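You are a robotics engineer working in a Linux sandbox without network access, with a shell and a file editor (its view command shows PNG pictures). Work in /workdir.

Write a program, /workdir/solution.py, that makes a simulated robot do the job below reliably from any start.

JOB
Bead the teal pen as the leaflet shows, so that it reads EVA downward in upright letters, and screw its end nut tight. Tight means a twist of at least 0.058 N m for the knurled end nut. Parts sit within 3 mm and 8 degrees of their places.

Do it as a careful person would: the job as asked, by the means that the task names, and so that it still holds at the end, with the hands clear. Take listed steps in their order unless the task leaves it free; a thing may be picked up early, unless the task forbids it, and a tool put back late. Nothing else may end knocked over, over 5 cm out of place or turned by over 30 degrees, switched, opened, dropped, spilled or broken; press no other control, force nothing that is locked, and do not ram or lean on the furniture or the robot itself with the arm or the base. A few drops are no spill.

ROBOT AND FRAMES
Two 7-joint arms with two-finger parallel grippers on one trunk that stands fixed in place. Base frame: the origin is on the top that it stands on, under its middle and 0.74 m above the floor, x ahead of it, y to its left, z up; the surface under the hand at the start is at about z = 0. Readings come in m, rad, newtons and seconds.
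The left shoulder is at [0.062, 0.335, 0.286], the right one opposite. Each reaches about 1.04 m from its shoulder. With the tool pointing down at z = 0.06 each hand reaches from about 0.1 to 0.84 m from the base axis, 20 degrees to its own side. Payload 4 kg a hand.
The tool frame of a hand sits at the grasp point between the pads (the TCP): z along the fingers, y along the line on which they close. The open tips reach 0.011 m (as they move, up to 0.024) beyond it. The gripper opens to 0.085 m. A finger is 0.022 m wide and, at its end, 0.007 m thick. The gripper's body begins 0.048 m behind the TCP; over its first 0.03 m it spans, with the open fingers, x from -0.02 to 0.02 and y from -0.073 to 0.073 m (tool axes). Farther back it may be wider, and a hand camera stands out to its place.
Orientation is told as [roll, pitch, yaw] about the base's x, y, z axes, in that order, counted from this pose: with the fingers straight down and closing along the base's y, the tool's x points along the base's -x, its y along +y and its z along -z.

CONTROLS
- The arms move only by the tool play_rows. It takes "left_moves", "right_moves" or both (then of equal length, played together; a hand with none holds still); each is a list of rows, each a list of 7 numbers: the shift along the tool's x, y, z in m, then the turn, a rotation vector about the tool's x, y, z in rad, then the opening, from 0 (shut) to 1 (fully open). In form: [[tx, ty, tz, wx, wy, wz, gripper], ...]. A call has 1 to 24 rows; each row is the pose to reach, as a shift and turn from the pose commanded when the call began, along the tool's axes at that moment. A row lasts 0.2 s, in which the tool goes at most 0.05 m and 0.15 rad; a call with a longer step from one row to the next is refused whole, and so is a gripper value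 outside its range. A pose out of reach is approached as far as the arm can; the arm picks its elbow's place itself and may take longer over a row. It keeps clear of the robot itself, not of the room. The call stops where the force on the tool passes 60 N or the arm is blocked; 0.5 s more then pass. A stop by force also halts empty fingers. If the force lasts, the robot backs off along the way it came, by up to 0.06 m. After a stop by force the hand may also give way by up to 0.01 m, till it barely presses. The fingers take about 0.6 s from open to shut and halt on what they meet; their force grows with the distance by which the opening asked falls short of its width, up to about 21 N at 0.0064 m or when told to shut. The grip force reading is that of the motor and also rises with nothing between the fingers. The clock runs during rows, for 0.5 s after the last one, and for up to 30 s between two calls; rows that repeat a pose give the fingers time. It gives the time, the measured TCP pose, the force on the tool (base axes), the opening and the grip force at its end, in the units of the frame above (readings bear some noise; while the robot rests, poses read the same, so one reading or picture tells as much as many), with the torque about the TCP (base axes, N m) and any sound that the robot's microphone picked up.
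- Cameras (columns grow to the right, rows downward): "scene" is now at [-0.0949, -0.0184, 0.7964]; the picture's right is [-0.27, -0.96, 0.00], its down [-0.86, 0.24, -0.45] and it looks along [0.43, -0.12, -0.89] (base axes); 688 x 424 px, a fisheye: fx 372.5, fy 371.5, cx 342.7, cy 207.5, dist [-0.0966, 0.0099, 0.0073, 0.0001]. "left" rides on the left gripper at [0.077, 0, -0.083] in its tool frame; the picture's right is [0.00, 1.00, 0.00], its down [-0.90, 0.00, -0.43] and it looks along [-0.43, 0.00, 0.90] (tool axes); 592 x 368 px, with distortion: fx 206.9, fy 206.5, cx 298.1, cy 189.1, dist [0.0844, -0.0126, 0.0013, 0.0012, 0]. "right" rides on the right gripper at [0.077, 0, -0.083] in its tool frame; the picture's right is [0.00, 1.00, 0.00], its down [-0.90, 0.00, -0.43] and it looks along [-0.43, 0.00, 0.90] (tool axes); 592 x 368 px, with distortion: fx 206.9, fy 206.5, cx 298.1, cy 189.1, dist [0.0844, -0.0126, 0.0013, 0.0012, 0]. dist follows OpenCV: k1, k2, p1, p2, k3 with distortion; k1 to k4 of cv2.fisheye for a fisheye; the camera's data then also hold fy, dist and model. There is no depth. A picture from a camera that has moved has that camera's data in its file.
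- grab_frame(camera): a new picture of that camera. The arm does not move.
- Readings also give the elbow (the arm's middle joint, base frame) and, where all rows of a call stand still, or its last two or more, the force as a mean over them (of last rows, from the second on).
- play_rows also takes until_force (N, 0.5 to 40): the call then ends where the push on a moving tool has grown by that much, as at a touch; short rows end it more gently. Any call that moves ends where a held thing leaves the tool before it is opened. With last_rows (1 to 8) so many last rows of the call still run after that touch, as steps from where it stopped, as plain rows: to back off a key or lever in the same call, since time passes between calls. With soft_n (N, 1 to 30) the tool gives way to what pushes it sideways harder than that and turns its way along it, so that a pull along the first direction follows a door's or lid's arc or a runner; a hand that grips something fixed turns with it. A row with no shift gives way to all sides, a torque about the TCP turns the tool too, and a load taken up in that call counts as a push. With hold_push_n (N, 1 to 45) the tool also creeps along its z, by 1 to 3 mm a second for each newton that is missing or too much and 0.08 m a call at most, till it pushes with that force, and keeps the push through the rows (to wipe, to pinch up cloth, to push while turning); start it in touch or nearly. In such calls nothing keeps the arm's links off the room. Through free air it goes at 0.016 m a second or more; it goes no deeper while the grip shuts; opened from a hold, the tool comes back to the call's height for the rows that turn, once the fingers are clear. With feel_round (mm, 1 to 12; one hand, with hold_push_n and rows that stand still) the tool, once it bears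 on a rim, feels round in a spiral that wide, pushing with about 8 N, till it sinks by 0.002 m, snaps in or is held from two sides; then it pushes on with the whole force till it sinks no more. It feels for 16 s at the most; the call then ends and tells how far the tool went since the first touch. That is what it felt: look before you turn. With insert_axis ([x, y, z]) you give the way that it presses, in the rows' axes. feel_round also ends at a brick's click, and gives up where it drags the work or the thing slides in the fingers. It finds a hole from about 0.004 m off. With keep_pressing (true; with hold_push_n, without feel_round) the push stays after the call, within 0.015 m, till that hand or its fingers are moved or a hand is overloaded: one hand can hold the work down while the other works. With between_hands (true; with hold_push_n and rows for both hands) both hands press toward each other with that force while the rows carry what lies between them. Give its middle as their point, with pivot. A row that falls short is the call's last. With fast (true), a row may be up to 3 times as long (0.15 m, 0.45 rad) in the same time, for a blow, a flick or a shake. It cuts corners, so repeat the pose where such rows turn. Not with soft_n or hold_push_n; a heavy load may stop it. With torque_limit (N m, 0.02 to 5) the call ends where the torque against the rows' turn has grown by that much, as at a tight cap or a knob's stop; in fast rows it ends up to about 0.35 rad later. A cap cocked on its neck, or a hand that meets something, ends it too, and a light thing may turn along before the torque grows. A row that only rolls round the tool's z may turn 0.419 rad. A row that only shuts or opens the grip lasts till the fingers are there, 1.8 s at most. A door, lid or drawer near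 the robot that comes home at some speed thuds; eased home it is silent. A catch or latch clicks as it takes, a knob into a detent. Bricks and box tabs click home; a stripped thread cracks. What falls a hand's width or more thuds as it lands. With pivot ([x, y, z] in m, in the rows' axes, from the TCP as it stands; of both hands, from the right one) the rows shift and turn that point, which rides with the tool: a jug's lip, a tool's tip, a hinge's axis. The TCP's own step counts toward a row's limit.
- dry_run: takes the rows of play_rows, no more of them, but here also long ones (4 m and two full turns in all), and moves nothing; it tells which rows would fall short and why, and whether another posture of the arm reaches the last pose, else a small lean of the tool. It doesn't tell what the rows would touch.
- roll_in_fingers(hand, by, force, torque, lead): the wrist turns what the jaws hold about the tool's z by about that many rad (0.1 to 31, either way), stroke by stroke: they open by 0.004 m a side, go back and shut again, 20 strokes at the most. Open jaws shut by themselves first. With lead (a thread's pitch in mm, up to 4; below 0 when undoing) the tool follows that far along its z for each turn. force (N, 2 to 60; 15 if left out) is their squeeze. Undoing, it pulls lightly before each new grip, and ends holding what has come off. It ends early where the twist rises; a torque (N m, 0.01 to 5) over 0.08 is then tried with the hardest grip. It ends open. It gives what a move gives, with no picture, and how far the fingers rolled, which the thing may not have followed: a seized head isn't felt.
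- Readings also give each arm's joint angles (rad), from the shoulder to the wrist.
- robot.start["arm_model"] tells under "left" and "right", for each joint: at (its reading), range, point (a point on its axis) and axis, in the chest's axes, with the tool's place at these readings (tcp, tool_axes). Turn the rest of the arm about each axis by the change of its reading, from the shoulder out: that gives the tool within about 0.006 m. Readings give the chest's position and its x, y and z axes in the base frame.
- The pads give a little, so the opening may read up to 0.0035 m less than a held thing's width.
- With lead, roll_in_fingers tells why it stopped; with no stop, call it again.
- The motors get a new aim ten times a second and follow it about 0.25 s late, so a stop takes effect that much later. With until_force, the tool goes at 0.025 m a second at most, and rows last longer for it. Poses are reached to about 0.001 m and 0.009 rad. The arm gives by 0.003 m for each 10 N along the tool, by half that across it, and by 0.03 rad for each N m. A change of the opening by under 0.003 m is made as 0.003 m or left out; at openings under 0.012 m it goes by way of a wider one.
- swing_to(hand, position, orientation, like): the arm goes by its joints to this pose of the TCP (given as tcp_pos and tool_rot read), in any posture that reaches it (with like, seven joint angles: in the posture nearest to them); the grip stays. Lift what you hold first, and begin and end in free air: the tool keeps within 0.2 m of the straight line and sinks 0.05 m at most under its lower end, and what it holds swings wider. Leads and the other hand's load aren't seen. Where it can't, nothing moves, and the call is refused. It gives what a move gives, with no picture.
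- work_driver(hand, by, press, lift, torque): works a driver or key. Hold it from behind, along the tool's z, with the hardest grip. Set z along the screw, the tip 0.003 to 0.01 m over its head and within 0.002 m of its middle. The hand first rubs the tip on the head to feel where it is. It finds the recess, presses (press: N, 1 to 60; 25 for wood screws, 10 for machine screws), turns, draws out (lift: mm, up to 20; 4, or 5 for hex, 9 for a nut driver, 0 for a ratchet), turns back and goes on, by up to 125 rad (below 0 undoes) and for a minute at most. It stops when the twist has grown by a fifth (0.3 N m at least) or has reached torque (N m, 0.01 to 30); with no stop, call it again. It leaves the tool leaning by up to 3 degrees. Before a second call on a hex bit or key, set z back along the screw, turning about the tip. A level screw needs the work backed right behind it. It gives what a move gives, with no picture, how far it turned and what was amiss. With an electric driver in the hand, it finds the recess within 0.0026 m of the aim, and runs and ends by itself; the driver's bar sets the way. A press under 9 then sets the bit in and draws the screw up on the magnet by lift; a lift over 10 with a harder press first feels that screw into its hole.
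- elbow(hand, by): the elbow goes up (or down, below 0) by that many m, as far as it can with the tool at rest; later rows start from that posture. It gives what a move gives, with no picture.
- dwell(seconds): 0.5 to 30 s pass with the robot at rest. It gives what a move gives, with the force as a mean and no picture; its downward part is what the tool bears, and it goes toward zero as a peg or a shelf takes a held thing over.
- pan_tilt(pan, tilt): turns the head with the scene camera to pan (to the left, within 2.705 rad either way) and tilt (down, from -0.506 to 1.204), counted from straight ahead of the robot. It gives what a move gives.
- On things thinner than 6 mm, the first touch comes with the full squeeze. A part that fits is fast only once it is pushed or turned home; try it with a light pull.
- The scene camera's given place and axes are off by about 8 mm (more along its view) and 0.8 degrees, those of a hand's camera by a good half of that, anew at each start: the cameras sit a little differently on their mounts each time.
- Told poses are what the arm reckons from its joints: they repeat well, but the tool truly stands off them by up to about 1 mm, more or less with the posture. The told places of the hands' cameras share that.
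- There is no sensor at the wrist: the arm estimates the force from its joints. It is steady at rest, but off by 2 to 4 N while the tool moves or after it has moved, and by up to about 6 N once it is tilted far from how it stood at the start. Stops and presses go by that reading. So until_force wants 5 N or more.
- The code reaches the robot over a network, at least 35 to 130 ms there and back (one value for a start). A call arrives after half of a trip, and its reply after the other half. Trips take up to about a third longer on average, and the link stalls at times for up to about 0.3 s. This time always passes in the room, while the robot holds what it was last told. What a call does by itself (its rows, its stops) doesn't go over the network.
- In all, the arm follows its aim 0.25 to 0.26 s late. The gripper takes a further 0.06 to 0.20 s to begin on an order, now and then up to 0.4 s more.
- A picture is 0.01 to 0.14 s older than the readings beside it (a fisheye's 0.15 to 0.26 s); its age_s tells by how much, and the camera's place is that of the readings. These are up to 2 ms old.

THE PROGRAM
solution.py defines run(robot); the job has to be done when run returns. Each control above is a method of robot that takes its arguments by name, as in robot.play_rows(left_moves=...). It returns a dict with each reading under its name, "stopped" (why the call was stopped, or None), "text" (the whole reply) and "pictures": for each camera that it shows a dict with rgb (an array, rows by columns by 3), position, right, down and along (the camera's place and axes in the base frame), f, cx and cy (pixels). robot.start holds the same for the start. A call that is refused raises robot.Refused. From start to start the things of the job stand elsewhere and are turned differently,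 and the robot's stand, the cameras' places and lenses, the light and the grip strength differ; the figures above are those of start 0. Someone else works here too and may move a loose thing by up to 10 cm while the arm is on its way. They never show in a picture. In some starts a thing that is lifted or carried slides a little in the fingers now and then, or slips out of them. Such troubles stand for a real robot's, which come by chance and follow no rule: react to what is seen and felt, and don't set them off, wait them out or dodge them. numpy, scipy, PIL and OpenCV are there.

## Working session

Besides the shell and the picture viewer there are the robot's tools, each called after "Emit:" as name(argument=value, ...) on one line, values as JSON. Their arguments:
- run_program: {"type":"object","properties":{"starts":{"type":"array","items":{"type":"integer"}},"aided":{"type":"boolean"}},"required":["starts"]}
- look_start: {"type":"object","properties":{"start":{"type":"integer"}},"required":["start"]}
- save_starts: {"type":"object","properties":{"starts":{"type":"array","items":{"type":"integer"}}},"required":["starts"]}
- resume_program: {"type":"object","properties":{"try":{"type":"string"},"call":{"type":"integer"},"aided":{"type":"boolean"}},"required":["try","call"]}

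Start 0 reads:
time: 0.0
left_tcp_pos: [0.4522, 0.0807, 0.3565]
left_tool_rot: [0.002, 0.0, -0.002]
left_force: [0.0, 0.0, 0.0]
left_wrist_torque: [0.0, 0.0, 0.0]
left_grip_width: 0.0853
left_finger_force: 0.0
left_joint angles: [0.323, 0.396, -0.386, 1.234, 0.147, 1.539, 2.456]
left_elbow: [0.213, 0.2849, 0.675]
right_tcp_pos: [0.4138, -0.2011, 0.3445]
right_tool_rot: [0.002, -0.002, -0.002]
right_force: [0.0, 0.0, 0.0]
right_wrist_torque: [0.0, 0.0, 0.0]
right_grip_width: 0.0853
right_finger_force: 0.0
right_joint angles: [-0.473, 0.318, -1.108, 1.541, 0.284, 1.457, 2.492]
right_elbow: [0.168, -0.3952, 0.687]
chest position: [-0.0001, -0.0001, 0.2858]
chest axes: [[1.0, 0.0, 0.0], [0.0, 1.0, 0.0], [0.0, 0.0, 1.0]]
head pan, tilt: [-0.276, 1.103]
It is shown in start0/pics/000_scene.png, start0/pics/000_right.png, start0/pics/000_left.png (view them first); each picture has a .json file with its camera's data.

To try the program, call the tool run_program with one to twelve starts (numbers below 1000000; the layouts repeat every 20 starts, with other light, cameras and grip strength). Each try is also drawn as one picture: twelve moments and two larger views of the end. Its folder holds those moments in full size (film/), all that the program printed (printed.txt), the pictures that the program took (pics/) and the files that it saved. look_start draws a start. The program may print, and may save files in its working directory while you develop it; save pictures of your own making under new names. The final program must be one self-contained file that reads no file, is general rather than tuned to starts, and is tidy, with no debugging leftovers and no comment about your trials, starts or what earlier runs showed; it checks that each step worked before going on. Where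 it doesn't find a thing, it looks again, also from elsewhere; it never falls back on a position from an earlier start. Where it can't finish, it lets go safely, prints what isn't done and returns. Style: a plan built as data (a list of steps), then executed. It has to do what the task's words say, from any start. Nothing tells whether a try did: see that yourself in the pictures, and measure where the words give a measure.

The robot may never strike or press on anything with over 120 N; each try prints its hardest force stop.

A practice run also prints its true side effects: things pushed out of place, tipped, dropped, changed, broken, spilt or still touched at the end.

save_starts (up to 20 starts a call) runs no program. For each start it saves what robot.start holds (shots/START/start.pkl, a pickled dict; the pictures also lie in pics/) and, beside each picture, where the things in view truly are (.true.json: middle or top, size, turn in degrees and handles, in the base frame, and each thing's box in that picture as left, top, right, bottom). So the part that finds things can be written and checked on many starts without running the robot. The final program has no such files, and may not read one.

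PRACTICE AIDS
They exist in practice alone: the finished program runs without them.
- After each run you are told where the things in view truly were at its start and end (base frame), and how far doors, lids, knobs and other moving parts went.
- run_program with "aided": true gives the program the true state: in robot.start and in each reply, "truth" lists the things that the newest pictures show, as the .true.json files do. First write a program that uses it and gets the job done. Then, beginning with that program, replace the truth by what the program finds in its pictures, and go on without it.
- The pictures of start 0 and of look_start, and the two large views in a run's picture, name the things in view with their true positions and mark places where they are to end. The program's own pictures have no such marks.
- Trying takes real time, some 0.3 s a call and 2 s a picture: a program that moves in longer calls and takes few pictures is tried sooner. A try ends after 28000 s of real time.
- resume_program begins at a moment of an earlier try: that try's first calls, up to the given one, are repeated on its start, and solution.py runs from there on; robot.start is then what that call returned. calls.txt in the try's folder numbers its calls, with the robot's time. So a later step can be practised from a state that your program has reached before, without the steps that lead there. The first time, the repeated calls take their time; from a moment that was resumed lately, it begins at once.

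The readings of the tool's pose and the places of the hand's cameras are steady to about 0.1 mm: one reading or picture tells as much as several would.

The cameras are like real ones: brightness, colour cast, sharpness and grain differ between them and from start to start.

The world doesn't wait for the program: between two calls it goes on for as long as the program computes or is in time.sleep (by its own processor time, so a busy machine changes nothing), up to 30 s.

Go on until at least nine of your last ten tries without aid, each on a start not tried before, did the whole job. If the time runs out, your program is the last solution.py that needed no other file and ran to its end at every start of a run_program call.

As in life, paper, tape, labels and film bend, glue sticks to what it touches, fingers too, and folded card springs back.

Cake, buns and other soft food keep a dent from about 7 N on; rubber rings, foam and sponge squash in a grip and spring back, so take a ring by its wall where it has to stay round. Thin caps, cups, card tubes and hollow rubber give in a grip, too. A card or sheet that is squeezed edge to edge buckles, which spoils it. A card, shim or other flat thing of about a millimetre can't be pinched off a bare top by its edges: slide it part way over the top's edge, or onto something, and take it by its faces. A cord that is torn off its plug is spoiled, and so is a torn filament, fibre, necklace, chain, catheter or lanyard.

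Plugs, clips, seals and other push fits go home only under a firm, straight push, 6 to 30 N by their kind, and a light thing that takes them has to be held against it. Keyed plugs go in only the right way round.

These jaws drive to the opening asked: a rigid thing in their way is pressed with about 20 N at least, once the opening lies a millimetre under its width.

```bash
cd /workdir; ls -laR . | head -50; cat start0/pics/*.json; nproc; free -g; python3 -V; python3 -c "import cv2, numpy, scipy; print(cv2.__version__, numpy.__version__, scipy.__version__)"; pip list 2>/dev/null
```

```text
.:
total 16
drwxr-xr-x  4 agent agent 4096 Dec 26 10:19 .
drwxr-xr-x 22 root  root  4096 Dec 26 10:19 ..
drwxr-xr-x  2 agent agent 4096 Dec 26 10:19 pics
drwxr-xr-x  3 agent agent 4096 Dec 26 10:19 start0

./pics:
total 8
drwxr-xr-x 2 agent agent 4096 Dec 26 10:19 .
drwxr-xr-x 4 agent agent 4096 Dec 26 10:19 ..

./start0:
total 12
drwxr-xr-x 3 agent agent 4096 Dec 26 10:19 .
drwxr-xr-x 4 agent agent 4096 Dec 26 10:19 ..
drwxr-xr-x 2 agent agent 4096 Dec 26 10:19 pics

./start0/pics:
total 980
drwxr-xr-x 2 agent agent   4096 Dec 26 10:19 .
drwxr-xr-x 3 agent agent   4096 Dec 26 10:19 ..
-rw-r--r-- 1 agent agent    270 Jan  1  1970 000_left.json
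-rw-r--r-- 1 agent agent 278863 Jan  1  1970 000_left.png
-rw-r--r-- 1 agent agent    274 Jan  1  1970 000_right.json
-rw-r--r-- 1 agent agent 296493 Jan  1  1970 000_right.png
-rw-r--r-- 1 agent agent    277 Jan  1  1970 000_scene.json
-rw-r--r-- 1 agent agent 398039 Jan  1  1970 000_scene.png
{"position": [0.376, 0.0808, 0.4388], "right": [0.001, 1.0, 0.001], "down": [0.9023, -0.0013, 0.4311], "along": [0.4311, 0.0005, -0.9023], "f": 206.9, "cx": 298.1, "cy": 189.1, "fy": 206.5, "dist": [0.0844, -0.0126, 0.0013, 0.0012, 0], "model": "radial", "age_s": 0.029}{"position": [0.3363, -0.2006, 0.4267], "right": [0.0012, 1.0, 0.0013], "down": [0.9016, -0.0016, 0.4325], "along": [0.4325, 0.0007, -0.9016], "f": 206.9, "cx": 298.1, "cy": 189.1, "fy": 206.5, "dist": [0.0844, -0.0126, 0.0013, 0.0012, 0], "model": "radial", "age_s": 0.035}{"position": [-0.0949, -0.0184, 0.7964], "right": [-0.2718, -0.9624, 0.0], "down": [-0.8591, 0.2426, -0.4507], "along": [0.4337, -0.1225, -0.8927], "f": 372.5, "cx": 342.7, "cy": 207.5, "fy": 371.5, "dist": [-0.0966, 0.0099, 0.0073, 0.0001], "model": "fisheye", "age_s": 0.179}2
               total        used        free      shared  buff/cache   available
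Mem:               3           0           3           0           0           3
Swap:              0           0           0
Python 3.13.15
4.12.0 2.3.5 1.16.1
```

View /workdir/start0/pics/000_scene.png

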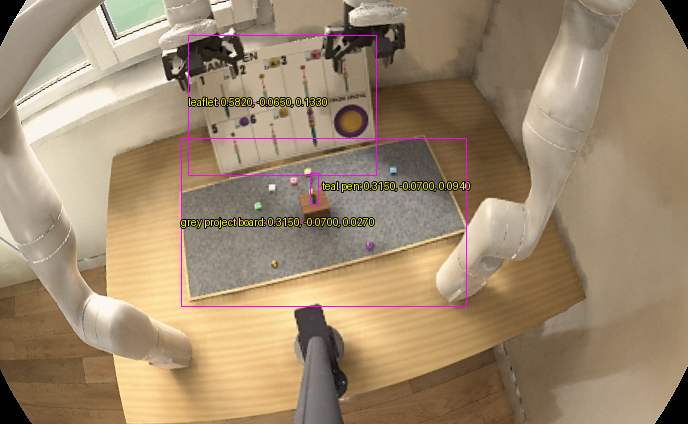

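View /workdir/start0/pics/000_right.png

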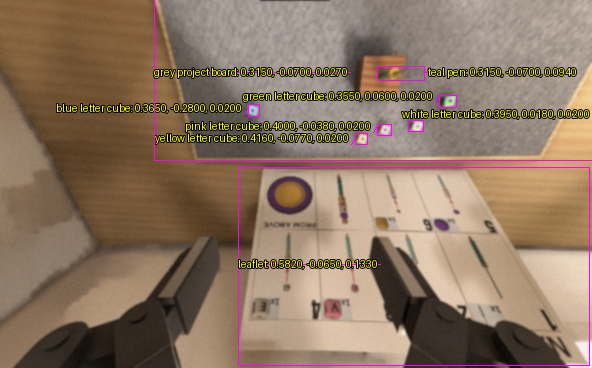

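View /workdir/start0/pics/000_left.png

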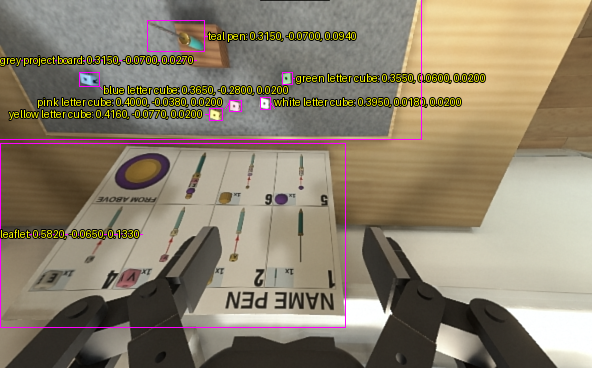

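Emit:
save_starts(starts=[0,1,2,3,4,5,6,7,8,9,10,11,12,13,14,15,16,17,18,19])

```text
shots/0: start.pkl, pics/000_scene.true.json, pics/000_right.true.json, pics/000_left.true.json
shots/1: start.pkl, pics/000_scene.true.json, pics/000_right.true.json, pics/000_left.true.json
shots/2: start.pkl, pics/000_scene.true.json, pics/000_right.true.json, pics/000_left.true.json
shots/3: start.pkl, pics/000_scene.true.json, pics/000_right.true.json, pics/000_left.true.json
shots/4: start.pkl, pics/000_scene.true.json, pics/000_right.true.json, pics/000_left.true.json
shots/5: start.pkl, pics/000_scene.true.json, pics/000_right.true.json, pics/000_left.true.json
shots/6: start.pkl, pics/000_scene.true.json, pics/000_right.true.json, pics/000_left.true.json
shots/7: start.pkl, pics/000_scene.true.json, pics/000_right.true.json, pics/000_left.true.json
shots/8: start.pkl, pics/000_scene.true.json, pics/000_right.true.json, pics/000_left.true.json
shots/9: start.pkl, pics/000_scene.true.json, pics/000_right.true.json, pics/000_left.true.json
shots/10: start.pkl, pics/000_scene.true.json, pics/000_right.true.json, pics/000_left.true.json
shots/11: start.pkl, pics/000_scene.true.json, pics/000_right.true.json, pics/000_left.true.json
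shots/12: start.pkl, pics/000_scene.true.json, pics/000_right.true.json, pics/000_left.true.json
shots/13: start.pkl, pics/000_scene.true.json, pics/000_right.true.json, pics/000_left.true.json
shots/14: start.pkl, pics/000_scene.true.json, pics/000_right.true.json, pics/000_left.true.json
shots/15: start.pkl, pics/000_scene.true.json, pics/000_right.true.json, pics/000_left.true.json
shots/16: start.pkl, pics/000_scene.true.json, pics/000_right.true.json, pics/000_left.true.json
shots/17: start.pkl, pics/000_scene.true.json, pics/000_right.true.json, pics/000_left.true.json
shots/18: start.pkl, pics/000_scene.true.json, pics/000_right.true.json, pics/000_left.true.json
shots/19: start.pkl, pics/000_scene.true.json, pics/000_right.true.json, pics/000_left.true.json
```

Emit:
look_start(start=1)

```text
time: 0.0
left_tcp_pos: [0.3334, 0.1745, 0.3818]
left_tool_rot: [0.002, 0.002, 0.002]
left_force: [0.0, 0.0, 0.0]
left_wrist_torque: [0.0, 0.0, 0.0]
left_grip_width: 0.0851
left_finger_force: 0.0
left_joint angles: [0.476, 0.003, -0.037, 1.616, 0.0, 1.524, 2.627]
left_elbow: [0.0639, 0.3339, 0.7071]
right_tcp_pos: [0.4195, -0.1883, 0.379]
right_tool_rot: [0.0, 0.0, 0.0]
right_force: [0.0, 0.0, 0.0]
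right_wrist_torque: [0.0, 0.0, 0.0]
right_grip_width: 0.0851
right_finger_force: 0.0
right_joint angles: [-0.332, 0.29, -0.963, 1.412, 0.237, 1.56, 2.527]
right_elbow: [0.167, -0.375, 0.6911]
chest position: [0.0001, 0.0, 0.2858]
chest axes: [[1.0, 0.0004, 0.0], [-0.0004, 1.0, 0.0], [0.0, 0.0, 1.0]]
head pan, tilt: [0.606, 1.007]
pictures: runs/002_start1/pics/000_scene.png, runs/002_start1/pics/000_right.png, runs/002_start1/pics/000_left.png
```

```bash
cd /workdir; ls shots/0 shots/0/pics; cat shots/0/pics/000_scene.true.json; echo; cat shots/0/pics/000_left.true.json; echo; python3 -c "
import pickle
d=pickle.load(open('shots/0/start.pkl','rb'))
for k,v in d.items():
    if k=='pictures':
        for c,p in v.items(): print(c,{a:(b if a!='rgb' else b.shape) for a,b in p.items()})
    else: print(k,':',v)
"
```

```text
shots/0:
pics
start.pkl

shots/0/pics:
000_left.json
000_left.png
000_left.true.json
000_right.json
000_right.png
000_right.true.json
000_scene.json
000_scene.png
000_scene.true.json
{"time_s": 0.0, "things": [{"name": "yellow letter cube", "centre": [0.416, -0.077, 0.02], "size": [0.016, 0.016, 0.016], "yaw": -18.0, "tilt": 0, "foot_top_z": [0.012, 0.028]}, {"name": "pink letter cube", "centre": [0.4, -0.038, 0.02], "size": [0.016, 0.016, 0.016], "yaw": -103.0, "tilt": 0, "foot_top_z": [0.012, 0.028]}, {"name": "white letter cube", "centre": [0.395, 0.018, 0.02], "size": [0.016, 0.016, 0.016], "yaw": -103.0, "tilt": 0, "foot_top_z": [0.012, 0.028]}, {"name": "teal pen", "centre": [0.315, -0.07, 0.094], "size": [0.013, 0.013, 0.156], "yaw": -90.0, "tilt": 0, "foot_top_z": [0.016, 0.172], "box": [310, 173, 318, 204]}, {"name": "leaflet", "centre": [0.582, -0.065, 0.133], "size": [0.42, 0.193, 0.265], "yaw": -91.0, "tilt": 0, "foot_top_z": [0.0, 0.265],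 "box": [188, 35, 376, 175]}, {"name": "blue letter cube", "centre": [0.365, -0.28, 0.02], "size": [0.016, 0.016, 0.016], "yaw": -104.0, "tilt": 0, "foot_top_z": [0.012, 0.028]}, {"name": "green letter cube", "centre": [0.355, 0.06, 0.02], "size": [0.016, 0.016, 0.016], "yaw": -82.0, "tilt": 0, "foot_top_z": [0.012, 0.028]}, {"name": "grey project board", "centre": [0.315, -0.07, 0.027], "size": [0.68, 0.3, 0.054], "yaw": -90.0, "tilt": 0, "foot_top_z": [0.0, 0.054], "box": [181, 138, 466, 306]}]}
{"time_s": 0.0, "things": [{"name": "yellow letter cube", "centre": [0.416, -0.077, 0.02], "size": [0.016, 0.016, 0.016], "yaw": -18.0, "tilt": 0, "foot_top_z": [0.012, 0.028], "box": [209, 108, 222, 120]}, {"name": "pink letter cube", "centre": [0.4, -0.038, 0.02], "size": [0.016, 0.016, 0.016], "yaw": -103.0, "tilt": 0, "foot_top_z": [0.012, 0.028], "box": [229, 100, 241, 111]}, {"name": "white letter cube", "centre": [0.395, 0.018, 0.02], "size": [0.016, 0.016, 0.016], "yaw": -103.0, "tilt": 0, "foot_top_z": [0.012, 0.028], "box": [260, 97, 270, 109]}, {"name": "teal pen", "centre": [0.315, -0.07, 0.094], "size": [0.013, 0.013, 0.156], "yaw": -90.0, "tilt": 0, "foot_top_z": [0.016, 0.172], "box": [147, 20, 204, 51]}, {"name": "leaflet", "centre": [0.582, -0.065, 0.133], "size": [0.42, 0.193, 0.265], "yaw": -91.0, "tilt": 0, "foot_top_z": [0.0, 0.265], "box": [0, 143, 345, 327]}, {"name": "blue letter cube", "centre": [0.365, -0.28, 0.02], "size": [0.016, 0.016, 0.016], "yaw": -104.0, "tilt": 0, "foot_top_z": [0.012, 0.028], "box": [79, 72, 99, 86]}, {"name": "green letter cube", "centre": [0.355, 0.06, 0.02], "size": [0.016, 0.016, 0.016], "yaw": -82.0, "tilt": 0, "foot_top_z": [0.012, 0.028], "box": [282, 72, 292, 84]}, {"name": "grey project board", "centre": [0.315, -0.07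, 0.027], "size": [0.68, 0.3, 0.054], "yaw": -90.0, "tilt": 0, "foot_top_z": [0.0, 0.054], "box": [-23, -13, 421, 139]}]}
stopped : None
text : time: 0.0
left_tcp_pos: [0.4522, 0.0807, 0.3565]
left_tool_rot: [0.002, 0.0, -0.002]
left_force: [0.0, 0.0, 0.0]
left_wrist_torque: [0.0, 0.0, 0.0]
left_grip_width: 0.0853
left_finger_force: 0.0
left_joint angles: [0.323, 0.396, -0.386, 1.234, 0.147, 1.539, 2.456]
left_elbow: [0.213, 0.2849, 0.675]
right_tcp_pos: [0.4138, -0.2011, 0.3445]
right_tool_rot: [0.002, -0.002, -0.002]
right_force: [0.0, 0.0, 0.0]
right_wrist_torque: [0.0, 0.0, 0.0]
right_grip_width: 0.0853
right_finger_force: 0.0
right_joint angles: [-0.473, 0.318, -1.108, 1.541, 0.284, 1.457, 2.492]
right_elbow: [0.168, -0.3952, 0.687]
chest position: [-0.0001, -0.0001, 0.2858]
chest axes: [[1.0, 0.0, 0.0], [0.0, 1.0, 0.0], [0.0, 0.0, 1.0]]
head pan, tilt: [-0.276, 1.103]
time : 0.0
left_tcp_pos : [0.4522, 0.0807, 0.3565]
left_tool_rot : [0.002, 0.0, -0.002]
left_force : [0.0, 0.0, 0.0]
left_wrist_torque : [0.0, 0.0, 0.0]
left_grip_width : 0.0853
left_finger_force : 0.0
left_joint angles : [0.323, 0.396, -0.386, 1.234, 0.147, 1.539, 2.456]
left_elbow : [0.213, 0.2849, 0.675]
right_tcp_pos : [0.4138, -0.2011, 0.3445]
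right_tool_rot : [0.002, -0.002, -0.002]
right_force : [0.0, 0.0, 0.0]
right_wrist_torque : [0.0, 0.0, 0.0]
right_grip_width : 0.0853
right_finger_force : 0.0
right_joint angles : [-0.473, 0.318, -1.108, 1.541, 0.284, 1.457, 2.492]
right_elbow : [0.168, -0.3952, 0.687]
chest position : [-0.0001, -0.0001, 0.2858]
chest axes : [[1.0, 0.0, 0.0], [0.0, 1.0, 0.0], [0.0, 0.0, 1.0]]
head pan, tilt : [-0.276, 1.103]
scene {'position': array([-0.0949, -0.0184,  0.7964]), 'right': array([-0.2718, -0.9624,  0.    ]), 'down': array([-0.8591,  0.2426, -0.4507]), 'along': array([ 0.4337, -0.1225, -0.8927]), 'f': 372.5, 'cx': 342.7, 'cy': 207.5, 'fy': 371.5, 'dist': array([-0.0966,  0.0099,  0.0073,  0.0001]), 'model': 'fisheye', 'age_s': 0.179, 'rgb': (424, 688, 3)}
right {'position': array([ 0.3363, -0.2006,  0.4267]), 'right': array([0.0012, 1.    , 0.0013]), 'down': array([ 0.9016, -0.0016,  0.4325]), 'along': array([ 4.325e-01,  7.000e-04, -9.016e-01]), 'f': 206.9, 'cx': 298.1, 'cy': 189.1, 'fy': 206.5, 'dist': array([ 0.0844, -0.0126,  0.0013,  0.0012,  0.    ]), 'model': 'radial', 'age_s': 0.035, 'rgb': (368, 592, 3)}
left {'position': array([0.376 , 0.0808, 0.4388]), 'right': array([0.001, 1.   , 0.001]), 'down': array([ 0.9023, -0.0013,  0.4311]), 'along': array([ 4.311e-01,  5.000e-04, -9.023e-01]), 'f': 206.9, 'cx': 298.1, 'cy': 189.1, 'fy': 206.5, 'dist': array([ 0.0844, -0.0126,  0.0013,  0.0012,  0.    ]), 'model': 'radial', 'age_s': 0.029, 'rgb': (368, 592, 3)}
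arm_model : {'left': {'at': [0.32358, 0.39532, -0.38572, 1.23395, 0.14626, 1.53973, 2.45603], 'range': [[-3.05433, 3.05433], [-2.19911, 2.19911], [-3.05433, 3.05433], [0.03491, 2.53073], [-3.05433, 3.05433], [-2.04204, 2.04204], [-3.05433, 3.05433]], 'point': [[0.06, 0.33, -0.1283], [0.0617, 0.3351, 0.0], [0.1406, 0.3154, 0.1942], [0.2134, 0.2847, 0.3893], [0.3705, 0.1478, 0.3836], [0.4523, 0.0805, 0.3802], [0.4522, 0.0805, 0.2128]], 'axis': [[0.0, 0.0, -1.0], [0.3179, 0.9481, 0.0], [0.3651, -0.1224, 0.9229], [0.6238, 0.7681, -0.1449], [0.7729, -0.6337, -0.0317], [0.634, 0.7733, 0.0008], [0.0, 0.0011, -1.0]], 'slides': [False, False, False, False, False, False, False], 'tcp': [0.4522, 0.0807, 0.0707], 'tool_axes': [[-1.0, 0.0012, 0.0], [0.0012, 1.0, 0.0011], [0.0, 0.0011, -1.0]]}, 'right': {'at': [-0.47351, 0.31695, -1.10916, 1.54182, 0.28484, 1.457, 2.49285], 'range': [[-3.05433, 3.05433], [-2.19911, 2.19911], [-3.05433, 3.05433], [0.03491, 2.53073], [-3.05433, 3.05433], [-2.04204, 2.04204], [-3.05433, 3.05433]], 'point': [[0.06, -0.33, -0.1283], [0.0575, -0.3348, 0.0], [0.113, -0.3704, 0.1999], [0.1678, -0.3953, 0.4016], [0.3295, -0.2653, 0.3802], [0.4134, -0.2017, 0.3684], [0.4136, -0.2013, 0.2009]], 'axis': [[0.0, 0.0, 1.0], [0.456, 0.89, 0.0], [-0.2774, 0.1422, -0.9502], [-0.554, 0.7844, 0.2791], [-0.7926, -0.5994, 0.1114], [-0.6032, 0.7976, -0.0001], [-0.0018, -0.0012, 1.0]], 'slides': [False, False, False, False, False, False, False], 'tcp': [0.4138, -0.2012, 0.0589], 'tool_axes': [[-1.0, 0.0012, -0.0018], [0.0012, 1.0, 0.0012], [0.0018, 0.0012, -1.0]]}}
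```

View /workdir/runs/002_start1/pics/000_scene.png

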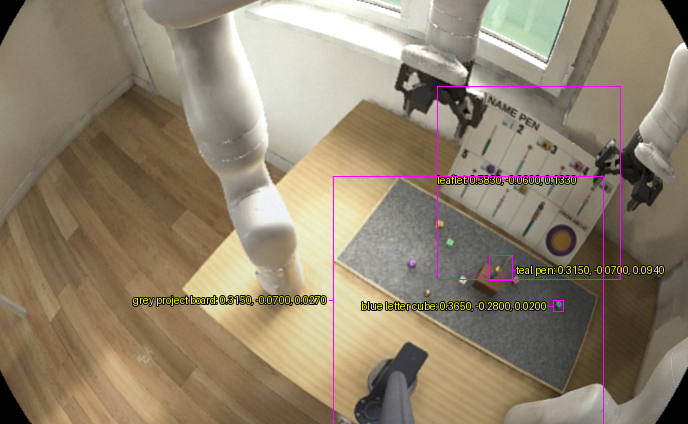

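```bash
cd /workdir; python3 -c "
import json,pickle
for s in range(20):
    th={}
    for c in ['scene','left','right']:
        for t in json.load(open(f'shots/{s}/pics/000_{c}.true.json'))['things']:
            th[t['name']]=t
    d=pickle.load(open(f'shots/{s}/start.pkl','rb'))
    print('---',s,d['left_tcp_pos'],d['right_tcp_pos'],d['head pan, tilt'])
    for n in sorted(th):
        t=th[n]; print('  ',n,t['centre'],t['size'],t['yaw'],t['tilt'],{k:v for k,v in t.items() if k not in('name','centre','size','yaw','tilt','box','foot_top_z')})
"
```

```text
--- 0 [0.4522, 0.0807, 0.3565] [0.4138, -0.2011, 0.3445] [-0.276, 1.103]
   blue letter cube [0.365, -0.28, 0.02] [0.016, 0.016, 0.016] -104.0 0 {}
   green letter cube [0.355, 0.06, 0.02] [0.016, 0.016, 0.016] -82.0 0 {}
   grey project board [0.315, -0.07, 0.027] [0.68, 0.3, 0.054] -90.0 0 {}
   leaflet [0.582, -0.065, 0.133] [0.42, 0.193, 0.265] -91.0 0 {}
   pink letter cube [0.4, -0.038, 0.02] [0.016, 0.016, 0.016] -103.0 0 {}
   teal pen [0.315, -0.07, 0.094] [0.013, 0.013, 0.156] -90.0 0 {}
   white letter cube [0.395, 0.018, 0.02] [0.016, 0.016, 0.016] -103.0 0 {}
   yellow letter cube [0.416, -0.077, 0.02] [0.016, 0.016, 0.016] -18.0 0 {}
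--- 1 [0.3334, 0.1745, 0.3818] [0.4195, -0.1883, 0.379] [0.606, 1.007]
   blue letter cube [0.365, -0.28, 0.02] [0.016, 0.016, 0.016] -104.0 0 {}
   green letter cube [0.355, 0.06, 0.02] [0.016, 0.016, 0.016] -82.0 0 {}
   grey project board [0.315, -0.07, 0.027] [0.68, 0.3, 0.054] -90.0 0 {}
   knurled end nut [0.213, 0.042, 0.02] [0.014, 0.014, 0.015] -91.0 0 {}
   leaflet [0.583, -0.06, 0.133] [0.42, 0.193, 0.265] -92.0 0 {}
   pink letter cube [0.359, -0.136, 0.02] [0.016, 0.016, 0.016] 61.0 0 {}
   purple focal bead [0.256, 0.11, 0.021] [0.021, 0.021, 0.018] 69.0 0 {}
   teal pen [0.315, -0.07, 0.094] [0.013, 0.013, 0.156] -90.0 0 {}
   white letter cube [0.285, -0.014, 0.02] [0.016, 0.016, 0.016] -94.0 0 {}
   yellow letter cube [0.387, 0.105, 0.02] [0.016, 0.016, 0.016] -149.0 0 {}
--- 2 [0.4824, 0.2501, 0.3303] [0.357, -0.1188, 0.3896] [0.225, 1.037]
   blue letter cube [0.415, -0.13, 0.02] [0.016, 0.016, 0.016] -104.0 0 {}
   green letter cube [0.405, 0.21, 0.02] [0.016, 0.016, 0.016] -82.0 0 {}
   grey project board [0.365, 0.08, 0.027] [0.68, 0.3, 0.054] -90.0 0 {}
   knurled end nut [0.23, -0.038, 0.02] [0.014, 0.014, 0.015] -41.0 0 {}
   leaflet [0.633, 0.097, 0.133] [0.42, 0.193, 0.265] -90.0 0 {}
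   pink letter cube [0.321, 0.081, 0.02] [0.016, 0.016, 0.016] 123.0 0 {}
   purple focal bead [0.291, 0.213, 0.021] [0.021, 0.021, 0.018] 57.0 0 {}
   teal pen [0.365, 0.08, 0.094] [0.013, 0.013, 0.156] -90.0 0 {}
   white letter cube [0.446, -0.127, 0.02] [0.016, 0.016, 0.016] -96.0 0 {}
   yellow letter cube [0.412, 0.056, 0.02] [0.016, 0.016, 0.016] 175.0 0 {}
--- 3 [0.376, 0.2652, 0.3794] [0.4424, -0.1254, 0.3048] [0.0, 1.035]
   blue letter cube [0.365, -0.18, 0.02] [0.016, 0.016, 0.016] -104.0 0 {}
   green letter cube [0.355, 0.16, 0.02] [0.016, 0.016, 0.016] -82.0 0 {}
   grey project board [0.315, 0.03, 0.027] [0.68, 0.3, 0.054] -90.0 0 {}
   knurled end nut [0.207, -0.039, 0.02] [0.014, 0.014, 0.015] 81.0 0 {}
   leaflet [0.573, 0.03, 0.133] [0.42, 0.193, 0.265] -90.0 0 {}
   pink letter cube [0.407, 0.034, 0.02] [0.016, 0.016, 0.016] 52.0 0 {}
   purple focal bead [0.244, 0.121, 0.021] [0.021, 0.021, 0.018] 89.0 0 {}
   teal pen [0.315, 0.03, 0.094] [0.013, 0.013, 0.156] -90.0 0 {}
   white letter cube [0.42, -0.071, 0.02] [0.016, 0.016, 0.016] 169.0 0 {}
   yellow letter cube [0.278, 0.183, 0.02] [0.016, 0.016, 0.016] -127.0 0 {}
--- 4 [0.4165, 0.1953, 0.3091] [0.4109, -0.2084, 0.3763] [-0.223, 0.935]
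   blue letter cube [0.415, -0.23, 0.02] [0.016, 0.016, 0.016] -104.0 0 {}
   green letter cube [0.405, 0.11, 0.02] [0.016, 0.016, 0.016] -82.0 0 {}
   grey project board [0.365, -0.02, 0.027] [0.68, 0.3, 0.054] -90.0 0 {}
   knurled end nut [0.263, 0.064, 0.02] [0.014, 0.014, 0.015] 73.0 0 {}
   leaflet [0.623, -0.02, 0.133] [0.42, 0.193, 0.265] -90.0 0 {}
   pink letter cube [0.457, -0.082, 0.02] [0.016, 0.016, 0.016] -81.0 0 {}
   purple focal bead [0.267, 0.188, 0.021] [0.021, 0.021, 0.018] -121.0 0 {}
   teal pen [0.365, -0.02, 0.094] [0.013, 0.013, 0.156] -90.0 0 {}
   white letter cube [0.368, -0.103, 0.02] [0.016, 0.016, 0.016] -148.0 0 {}
   yellow letter cube [0.434, -0.161, 0.02] [0.016, 0.016, 0.016] 138.0 0 {}
--- 5 [0.3631, 0.0978, 0.407] [0.4104, -0.2073, 0.3822] [-0.649, 1.201]
   blue letter cube [0.415, -0.28, 0.02] [0.016, 0.016, 0.016] -104.0 0 {}
   green letter cube [0.405, 0.06, 0.02] [0.016, 0.016, 0.016] -82.0 0 {}
   grey project board [0.365, -0.07, 0.027] [0.68, 0.3, 0.054] -90.0 0 {}
   knurled end nut [0.25, 0.143, 0.02] [0.014, 0.014, 0.015] -52.0 0 {}
   leaflet [0.624, -0.017, 0.133] [0.42, 0.193, 0.265] -90.0 0 {}
   pink letter cube [0.416, 0.126, 0.02] [0.016, 0.016, 0.016] -28.0 0 {}
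   purple focal bead [0.301, -0.036, 0.021] [0.021, 0.021, 0.018] -129.0 0 {}
   teal pen [0.365, -0.07, 0.094] [0.013, 0.013, 0.156] -90.0 0 {}
   white letter cube [0.476, -0.173, 0.02] [0.016, 0.016, 0.016] -113.0 0 {}
   yellow letter cube [0.414, -0.075, 0.02] [0.016, 0.016, 0.016] -20.0 0 {}
--- 6 [0.4528, 0.0784, 0.3062] [0.5119, -0.3482, 0.3105] [-0.417, 1.014]
   blue letter cube [0.365, -0.28, 0.02] [0.016, 0.016, 0.016] -104.0 0 {}
   green letter cube [0.355, 0.06, 0.02] [0.016, 0.016, 0.016] -82.0 0 {}
   grey project board [0.315, -0.07, 0.027] [0.68, 0.3, 0.054] -90.0 0 {}
   leaflet [0.573, -0.07, 0.133] [0.42, 0.193, 0.265] -90.0 0 {}
   pink letter cube [0.382, 0.111, 0.02] [0.016, 0.016, 0.016] 98.0 0 {}
   teal pen [0.315, -0.07, 0.094] [0.013, 0.013, 0.156] -90.0 0 {}
   white letter cube [0.334, -0.113, 0.02] [0.016, 0.016, 0.016] -5.0 0 {}
   yellow letter cube [0.391, -0.2, 0.02] [0.016, 0.016, 0.016] 180.0 0 {}
--- 7 [0.4567, 0.0546, 0.3898] [0.3496, -0.2967, 0.3829] [0.349, 1.054]
   blue letter cube [0.415, -0.28, 0.02] [0.016, 0.016, 0.016] -104.0 0 {}
   green letter cube [0.405, 0.06, 0.02] [0.016, 0.016, 0.016] -82.0 0 {}
   grey project board [0.365, -0.07, 0.027] [0.68, 0.3, 0.054] -90.0 0 {}
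   knurled end nut [0.289, -0.25, 0.02] [0.014, 0.014, 0.015] 14.0 0 {}
   leaflet [0.623, -0.07, 0.133] [0.42, 0.193, 0.265] -90.0 0 {}
   pink letter cube [0.355, 0.081, 0.02] [0.016, 0.016, 0.016] -164.0 0 {}
   purple focal bead [0.242, 0.127, 0.021] [0.021, 0.021, 0.018] 153.0 0 {}
   teal pen [0.365, -0.07, 0.094] [0.013, 0.013, 0.156] -90.0 0 {}
   white letter cube [0.406, -0.184, 0.02] [0.016, 0.016, 0.016] -26.0 0 {}
   yellow letter cube [0.465, -0.143, 0.02] [0.016, 0.016, 0.016] 70.0 0 {}
--- 8 [0.3733, 0.4491, 0.3562] [0.3749, 0.0375, 0.3127] [-0.436, 1.201]
   blue letter cube [0.365, -0.18, 0.02] [0.016, 0.016, 0.016] -104.0 0 {}
   green letter cube [0.355, 0.16, 0.02] [0.016, 0.016, 0.016] -82.0 0 {}
   grey project board [0.315, 0.03, 0.027] [0.68, 0.3, 0.054] -90.0 0 {}
   knurled end nut [0.174, 0.213, 0.02] [0.014, 0.014, 0.015] -39.0 0 {}
   leaflet [0.58, 0.017, 0.133] [0.42, 0.193, 0.265] -91.0 0 {}
   pink letter cube [0.292, 0.125, 0.02] [0.016, 0.016, 0.016] 46.0 0 {}
   purple focal bead [0.22, 0.186, 0.021] [0.021, 0.021, 0.018] -30.0 0 {}
   teal pen [0.315, 0.03, 0.094] [0.013, 0.013, 0.156] -90.0 0 {}
   white letter cube [0.383, 0.051, 0.02] [0.016, 0.016, 0.016] 57.0 0 {}
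   yellow letter cube [0.309, 0.195, 0.02] [0.016, 0.016, 0.016] 66.0 0 {}
--- 9 [0.3654, 0.0894, 0.3821] [0.4219, -0.1834, 0.3311] [-0.126, 1.019]
   blue letter cube [0.415, -0.23, 0.02] [0.016, 0.016, 0.016] -104.0 0 {}
   green letter cube [0.405, 0.11, 0.02] [0.016, 0.016, 0.016] -82.0 0 {}
   grey project board [0.365, -0.02, 0.027] [0.68, 0.3, 0.054] -90.0 0 {}
   knurled end nut [0.232, -0.064, 0.02] [0.014, 0.014, 0.015] -83.0 0 {}
   leaflet [0.632, 0.067, 0.133] [0.42, 0.193, 0.265] -90.0 0 {}
   pink letter cube [0.387, 0.042, 0.02] [0.016, 0.016, 0.016] -77.0 0 {}
   purple focal bead [0.285, 0.125, 0.021] [0.021, 0.021, 0.018] -103.0 0 {}
   teal pen [0.365, -0.02, 0.094] [0.013, 0.013, 0.156] -90.0 0 {}
   white letter cube [0.474, -0.042, 0.02] [0.016, 0.016, 0.016] -30.0 0 {}
   yellow letter cube [0.374, -0.223, 0.02] [0.016, 0.016, 0.016] -134.0 0 {}
--- 10 [0.4219, 0.183, 0.3181] [0.3575, -0.1154, 0.406] [-0.024, 1.077]
   blue letter cube [0.365, -0.18, 0.02] [0.016, 0.016, 0.016] -104.0 0 {}
   green letter cube [0.355, 0.16, 0.02] [0.016, 0.016, 0.016] -82.0 0 {}
   grey project board [0.315, 0.03, 0.027] [0.68, 0.3, 0.054] -90.0 0 {}
   knurled end nut [0.234, 0.231, 0.02] [0.014, 0.014, 0.015] -14.0 0 {}
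   leaflet [0.579, 0.028, 0.133] [0.42, 0.193, 0.265] -91.0 0 {}
   pink letter cube [0.414, 0.047, 0.02] [0.016, 0.016, 0.016] -52.0 0 {}
   purple focal bead [0.233, 0.082, 0.021] [0.021, 0.021, 0.018] -36.0 0 {}
   teal pen [0.315, 0.03, 0.094] [0.013, 0.013, 0.156] -90.0 0 {}
   white letter cube [0.286, -0.193, 0.02] [0.016, 0.016, 0.016] -16.0 0 {}
   yellow letter cube [0.405, -0.14, 0.02] [0.016, 0.016, 0.016] 170.0 0 {}
--- 11 [0.434, 0.1513, 0.3538] [0.4192, -0.189, 0.3396] [0.052, 0.827]
   blue letter cube [0.415, -0.18, 0.02] [0.016, 0.016, 0.016] -104.0 0 {}
   green letter cube [0.405, 0.16, 0.02] [0.016, 0.016, 0.016] -82.0 0 {}
   grey project board [0.365, 0.03, 0.027] [0.68, 0.3, 0.054] -90.0 0 {}
   knurled end nut [0.243, -0.142, 0.02] [0.014, 0.014, 0.015] -127.0 0 {}
   leaflet [0.626, 0.042, 0.133] [0.42, 0.193, 0.265] -91.0 0 {}
   pink letter cube [0.338, -0.071, 0.02] [0.016, 0.016, 0.016] -157.0 0 {}
   purple focal bead [0.306, 0.092, 0.021] [0.021, 0.021, 0.018] 70.0 0 {}
   teal pen [0.365, 0.03, 0.094] [0.013, 0.013, 0.156] -90.0 0 {}
   white letter cube [0.46, 0.087, 0.02] [0.016, 0.016, 0.016] 51.0 0 {}
   yellow letter cube [0.456, -0.037, 0.02] [0.016, 0.016, 0.016] 106.0 0 {}
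--- 12 [0.3984, 0.2293, 0.3697] [0.3606, -0.1079, 0.3555] [0.522, 1.058]
   blue letter cube [0.415, -0.18, 0.02] [0.016, 0.016, 0.016] -104.0 0 {}
   green letter cube [0.405, 0.16, 0.02] [0.016, 0.016, 0.016] -82.0 0 {}
   grey project board [0.365, 0.03, 0.027] [0.68, 0.3, 0.054] -90.0 0 {}
   knurled end nut [0.293, -0.253, 0.02] [0.014, 0.014, 0.015] 86.0 0 {}
   leaflet [0.629, 0.049, 0.133] [0.42, 0.193, 0.265] -92.0 0 {}
   pink letter cube [0.396, 0.128, 0.02] [0.016, 0.016, 0.016] 68.0 0 {}
   purple focal bead [0.266, 0.107, 0.021] [0.021, 0.021, 0.018] 84.0 0 {}
   teal pen [0.365, 0.03, 0.094] [0.013, 0.013, 0.156] -90.0 0 {}
   white letter cube [0.364, 0.086, 0.02] [0.016, 0.016, 0.016] -13.0 0 {}
   yellow letter cube [0.429, 0.058, 0.02] [0.016, 0.016, 0.016] 84.0 0 {}
--- 13 [0.3451, 0.1498, 0.3942] [0.4239, -0.18, 0.3539] [-0.443, 1.201]
   blue letter cube [0.415, -0.28, 0.02] [0.016, 0.016, 0.016] -104.0 0 {}
   green letter cube [0.405, 0.06, 0.02] [0.016, 0.016, 0.016] -82.0 0 {}
   grey project board [0.365, -0.07, 0.027] [0.68, 0.3, 0.054] -90.0 0 {}
   knurled end nut [0.281, 0.132, 0.02] [0.014, 0.014, 0.015] -70.0 0 {}
   leaflet [0.628, -0.122, 0.133] [0.42, 0.193, 0.265] -91.0 0 {}
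   pink letter cube [0.345, -0.115, 0.02] [0.016, 0.016, 0.016] 26.0 0 {}
   purple focal bead [0.295, 0.079, 0.021] [0.021, 0.021, 0.018] 139.0 0 {}
   teal pen [0.365, -0.07, 0.094] [0.013, 0.013, 0.156] -90.0 0 {}
   white letter cube [0.345, -0.004, 0.02] [0.016, 0.016, 0.016] 98.0 0 {}
   yellow letter cube [0.445, -0.176, 0.02] [0.016, 0.016, 0.016] 149.0 0 {}
--- 14 [0.3563, 0.1219, 0.3844] [0.3215, -0.1943, 0.3947] [0.382, 0.937]
   blue letter cube [0.415, -0.23, 0.02] [0.016, 0.016, 0.016] -104.0 0 {}
   green letter cube [0.405, 0.11, 0.02] [0.016, 0.016, 0.016] -82.0 0 {}
   grey project board [0.365, -0.02, 0.027] [0.68, 0.3, 0.054] -90.0 0 {}
   knurled end nut [0.302, -0.083, 0.02] [0.014, 0.014, 0.015] -117.0 0 {}
   leaflet [0.623, -0.02, 0.133] [0.42, 0.193, 0.265] -90.0 0 {}
   pink letter cube [0.349, 0.135, 0.02] [0.016, 0.016, 0.016] -152.0 0 {}
   purple focal bead [0.242, -0.159, 0.021] [0.021, 0.021, 0.018] -18.0 0 {}
   teal pen [0.365, -0.02, 0.094] [0.013, 0.013, 0.156] -90.0 0 {}
   white letter cube [0.419, 0.052, 0.02] [0.016, 0.016, 0.016] 3.0 0 {}
   yellow letter cube [0.384, -0.08, 0.02] [0.016, 0.016, 0.016] -114.0 0 {}
--- 15 [0.4425, 0.3161, 0.3189] [0.3735, -0.0425, 0.3883] [0.099, 1.084]
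   blue letter cube [0.415, -0.13, 0.02] [0.016, 0.016, 0.016] -104.0 0 {}
   green letter cube [0.405, 0.21, 0.02] [0.016, 0.016, 0.016] -82.0 0 {}
   grey project board [0.365, 0.08, 0.027] [0.68, 0.3, 0.054] -90.0 0 {}
   knurled end nut [0.288, -0.145, 0.02] [0.014, 0.014, 0.015] -140.0 0 {}
   leaflet [0.627, 0.077, 0.133] [0.42, 0.193, 0.265] -89.0 0 {}
   pink letter cube [0.343, -0.001, 0.02] [0.016, 0.016, 0.016] -128.0 0 {}
   purple focal bead [0.295, 0.218, 0.021] [0.021, 0.021, 0.018] -79.0 0 {}
   teal pen [0.365, 0.08, 0.094] [0.013, 0.013, 0.156] -90.0 0 {}
   white letter cube [0.438, 0.155, 0.02] [0.016, 0.016, 0.016] 48.0 0 {}
   yellow letter cube [0.358, 0.137, 0.02] [0.016, 0.016, 0.016] 150.0 0 {}
--- 16 [0.4225, 0.182, 0.3658] [0.4174, -0.1937, 0.3901] [0.463, 1.201]
   blue letter cube [0.365, -0.23, 0.02] [0.016, 0.016, 0.016] -104.0 0 {}
   green letter cube [0.355, 0.11, 0.02] [0.016, 0.016, 0.016] -82.0 0 {}
   grey project board [0.315, -0.02, 0.027] [0.68, 0.3, 0.054] -90.0 0 {}
   leaflet [0.582, -0.033, 0.133] [0.42, 0.193, 0.265] -90.0 0 {}
   pink letter cube [0.391, 0.157, 0.02] [0.016, 0.016, 0.016] 159.0 0 {}
   teal pen [0.315, -0.02, 0.094] [0.013, 0.013, 0.156] -90.0 0 {}
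   white letter cube [0.358, -0.058, 0.02] [0.016, 0.016, 0.016] 175.0 0 {}
   yellow letter cube [0.394, 0.123, 0.02] [0.016, 0.016, 0.016] -136.0 0 {}
--- 17 [0.4478, 0.307, 0.3353] [0.3753, -0.0218, 0.332] [0.051, 0.935]
   blue letter cube [0.415, -0.13, 0.02] [0.016, 0.016, 0.016] -104.0 0 {}
   green letter cube [0.405, 0.21, 0.02] [0.016, 0.016, 0.016] -82.0 0 {}
   grey project board [0.365, 0.08, 0.027] [0.68, 0.3, 0.054] -90.0 0 {}
   knurled end nut [0.265, -0.081, 0.02] [0.014, 0.014, 0.015] 124.0 0 {}
   leaflet [0.623, 0.08, 0.133] [0.42, 0.193, 0.265] -90.0 0 {}
   pink letter cube [0.36, 0.295, 0.02] [0.016, 0.016, 0.016] -151.0 0 {}
   purple focal bead [0.314, 0.121, 0.021] [0.021, 0.021, 0.018] -117.0 0 {}
   teal pen [0.365, 0.08, 0.094] [0.013, 0.013, 0.156] -90.0 0 {}
   white letter cube [0.465, 0.118, 0.02] [0.016, 0.016, 0.016] -93.0 0 {}
   yellow letter cube [0.473, 0.041, 0.02] [0.016, 0.016, 0.016] 27.0 0 {}
--- 18 [0.5439, -0.0073, 0.3114] [0.4038, -0.4894, 0.3001] [-0.806, 0.939]
   blue letter cube [0.415, -0.33, 0.02] [0.016, 0.016, 0.016] -104.0 0 {}
   green letter cube [0.405, 0.01, 0.02] [0.016, 0.016, 0.016] -82.0 0 {}
   grey project board [0.365, -0.12, 0.027] [0.68, 0.3, 0.054] -90.0 0 {}
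   knurled end nut [0.255, -0.072, 0.02] [0.014, 0.014, 0.015] 161.0 0 {}
   leaflet [0.627, -0.081, 0.133] [0.42, 0.193, 0.265] -90.0 0 {}
   pink letter cube [0.374, 0.064, 0.02] [0.016, 0.016, 0.016] 121.0 0 {}
   purple focal bead [0.232, -0.251, 0.021] [0.021, 0.021, 0.018] -74.0 0 {}
   teal pen [0.365, -0.12, 0.094] [0.013, 0.013, 0.156] -90.0 0 {}
   white letter cube [0.397, -0.237, 0.02] [0.016, 0.016, 0.016] 71.0 0 {}
   yellow letter cube [0.359, -0.229, 0.02] [0.016, 0.016, 0.016] 160.0 0 {}
--- 19 [0.431, 0.1594, 0.3487] [0.4037, -0.2199, 0.3589] [0.356, 1.192]
   blue letter cube [0.415, -0.13, 0.02] [0.016, 0.016, 0.016] -104.0 0 {}
   green letter cube [0.405, 0.21, 0.02] [0.016, 0.016, 0.016] -82.0 0 {}
   grey project board [0.365, 0.08, 0.027] [0.68, 0.3, 0.054] -90.0 0 {}
   knurled end nut [0.227, 0.002, 0.02] [0.014, 0.014, 0.015] 119.0 0 {}
   leaflet [0.638, 0.064, 0.133] [0.42, 0.193, 0.265] -90.0 0 {}
   pink letter cube [0.349, -0.043, 0.02] [0.016, 0.016, 0.016] -127.0 0 {}
   purple focal bead [0.279, 0.006, 0.021] [0.021, 0.021, 0.018] 148.0 0 {}
   teal pen [0.365, 0.08, 0.094] [0.013, 0.013, 0.156] -90.0 0 {}
   white letter cube [0.456, 0.074, 0.02] [0.016, 0.016, 0.016] -101.0 0 {}
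   yellow letter cube [0.453, -0.127, 0.02] [0.016, 0.016, 0.016] -120.0 0 {}
```

```bash
cd /workdir; python3 -c "
import pickle,numpy as np,cv2
ims=[pickle.load(open(f'shots/{s}/start.pkl','rb'))['pictures']['scene']['rgb'] for s in range(20)]
for k in range(2):
    rows=[np.hstack(ims[k*9+i*3:k*9+i*3+3]) for i in range(3)]
    cv2.imwrite(f'/tmp/m{k}.png',np.vstack(rows)[:,:,::-1])
"
```

```text
(no output)
```

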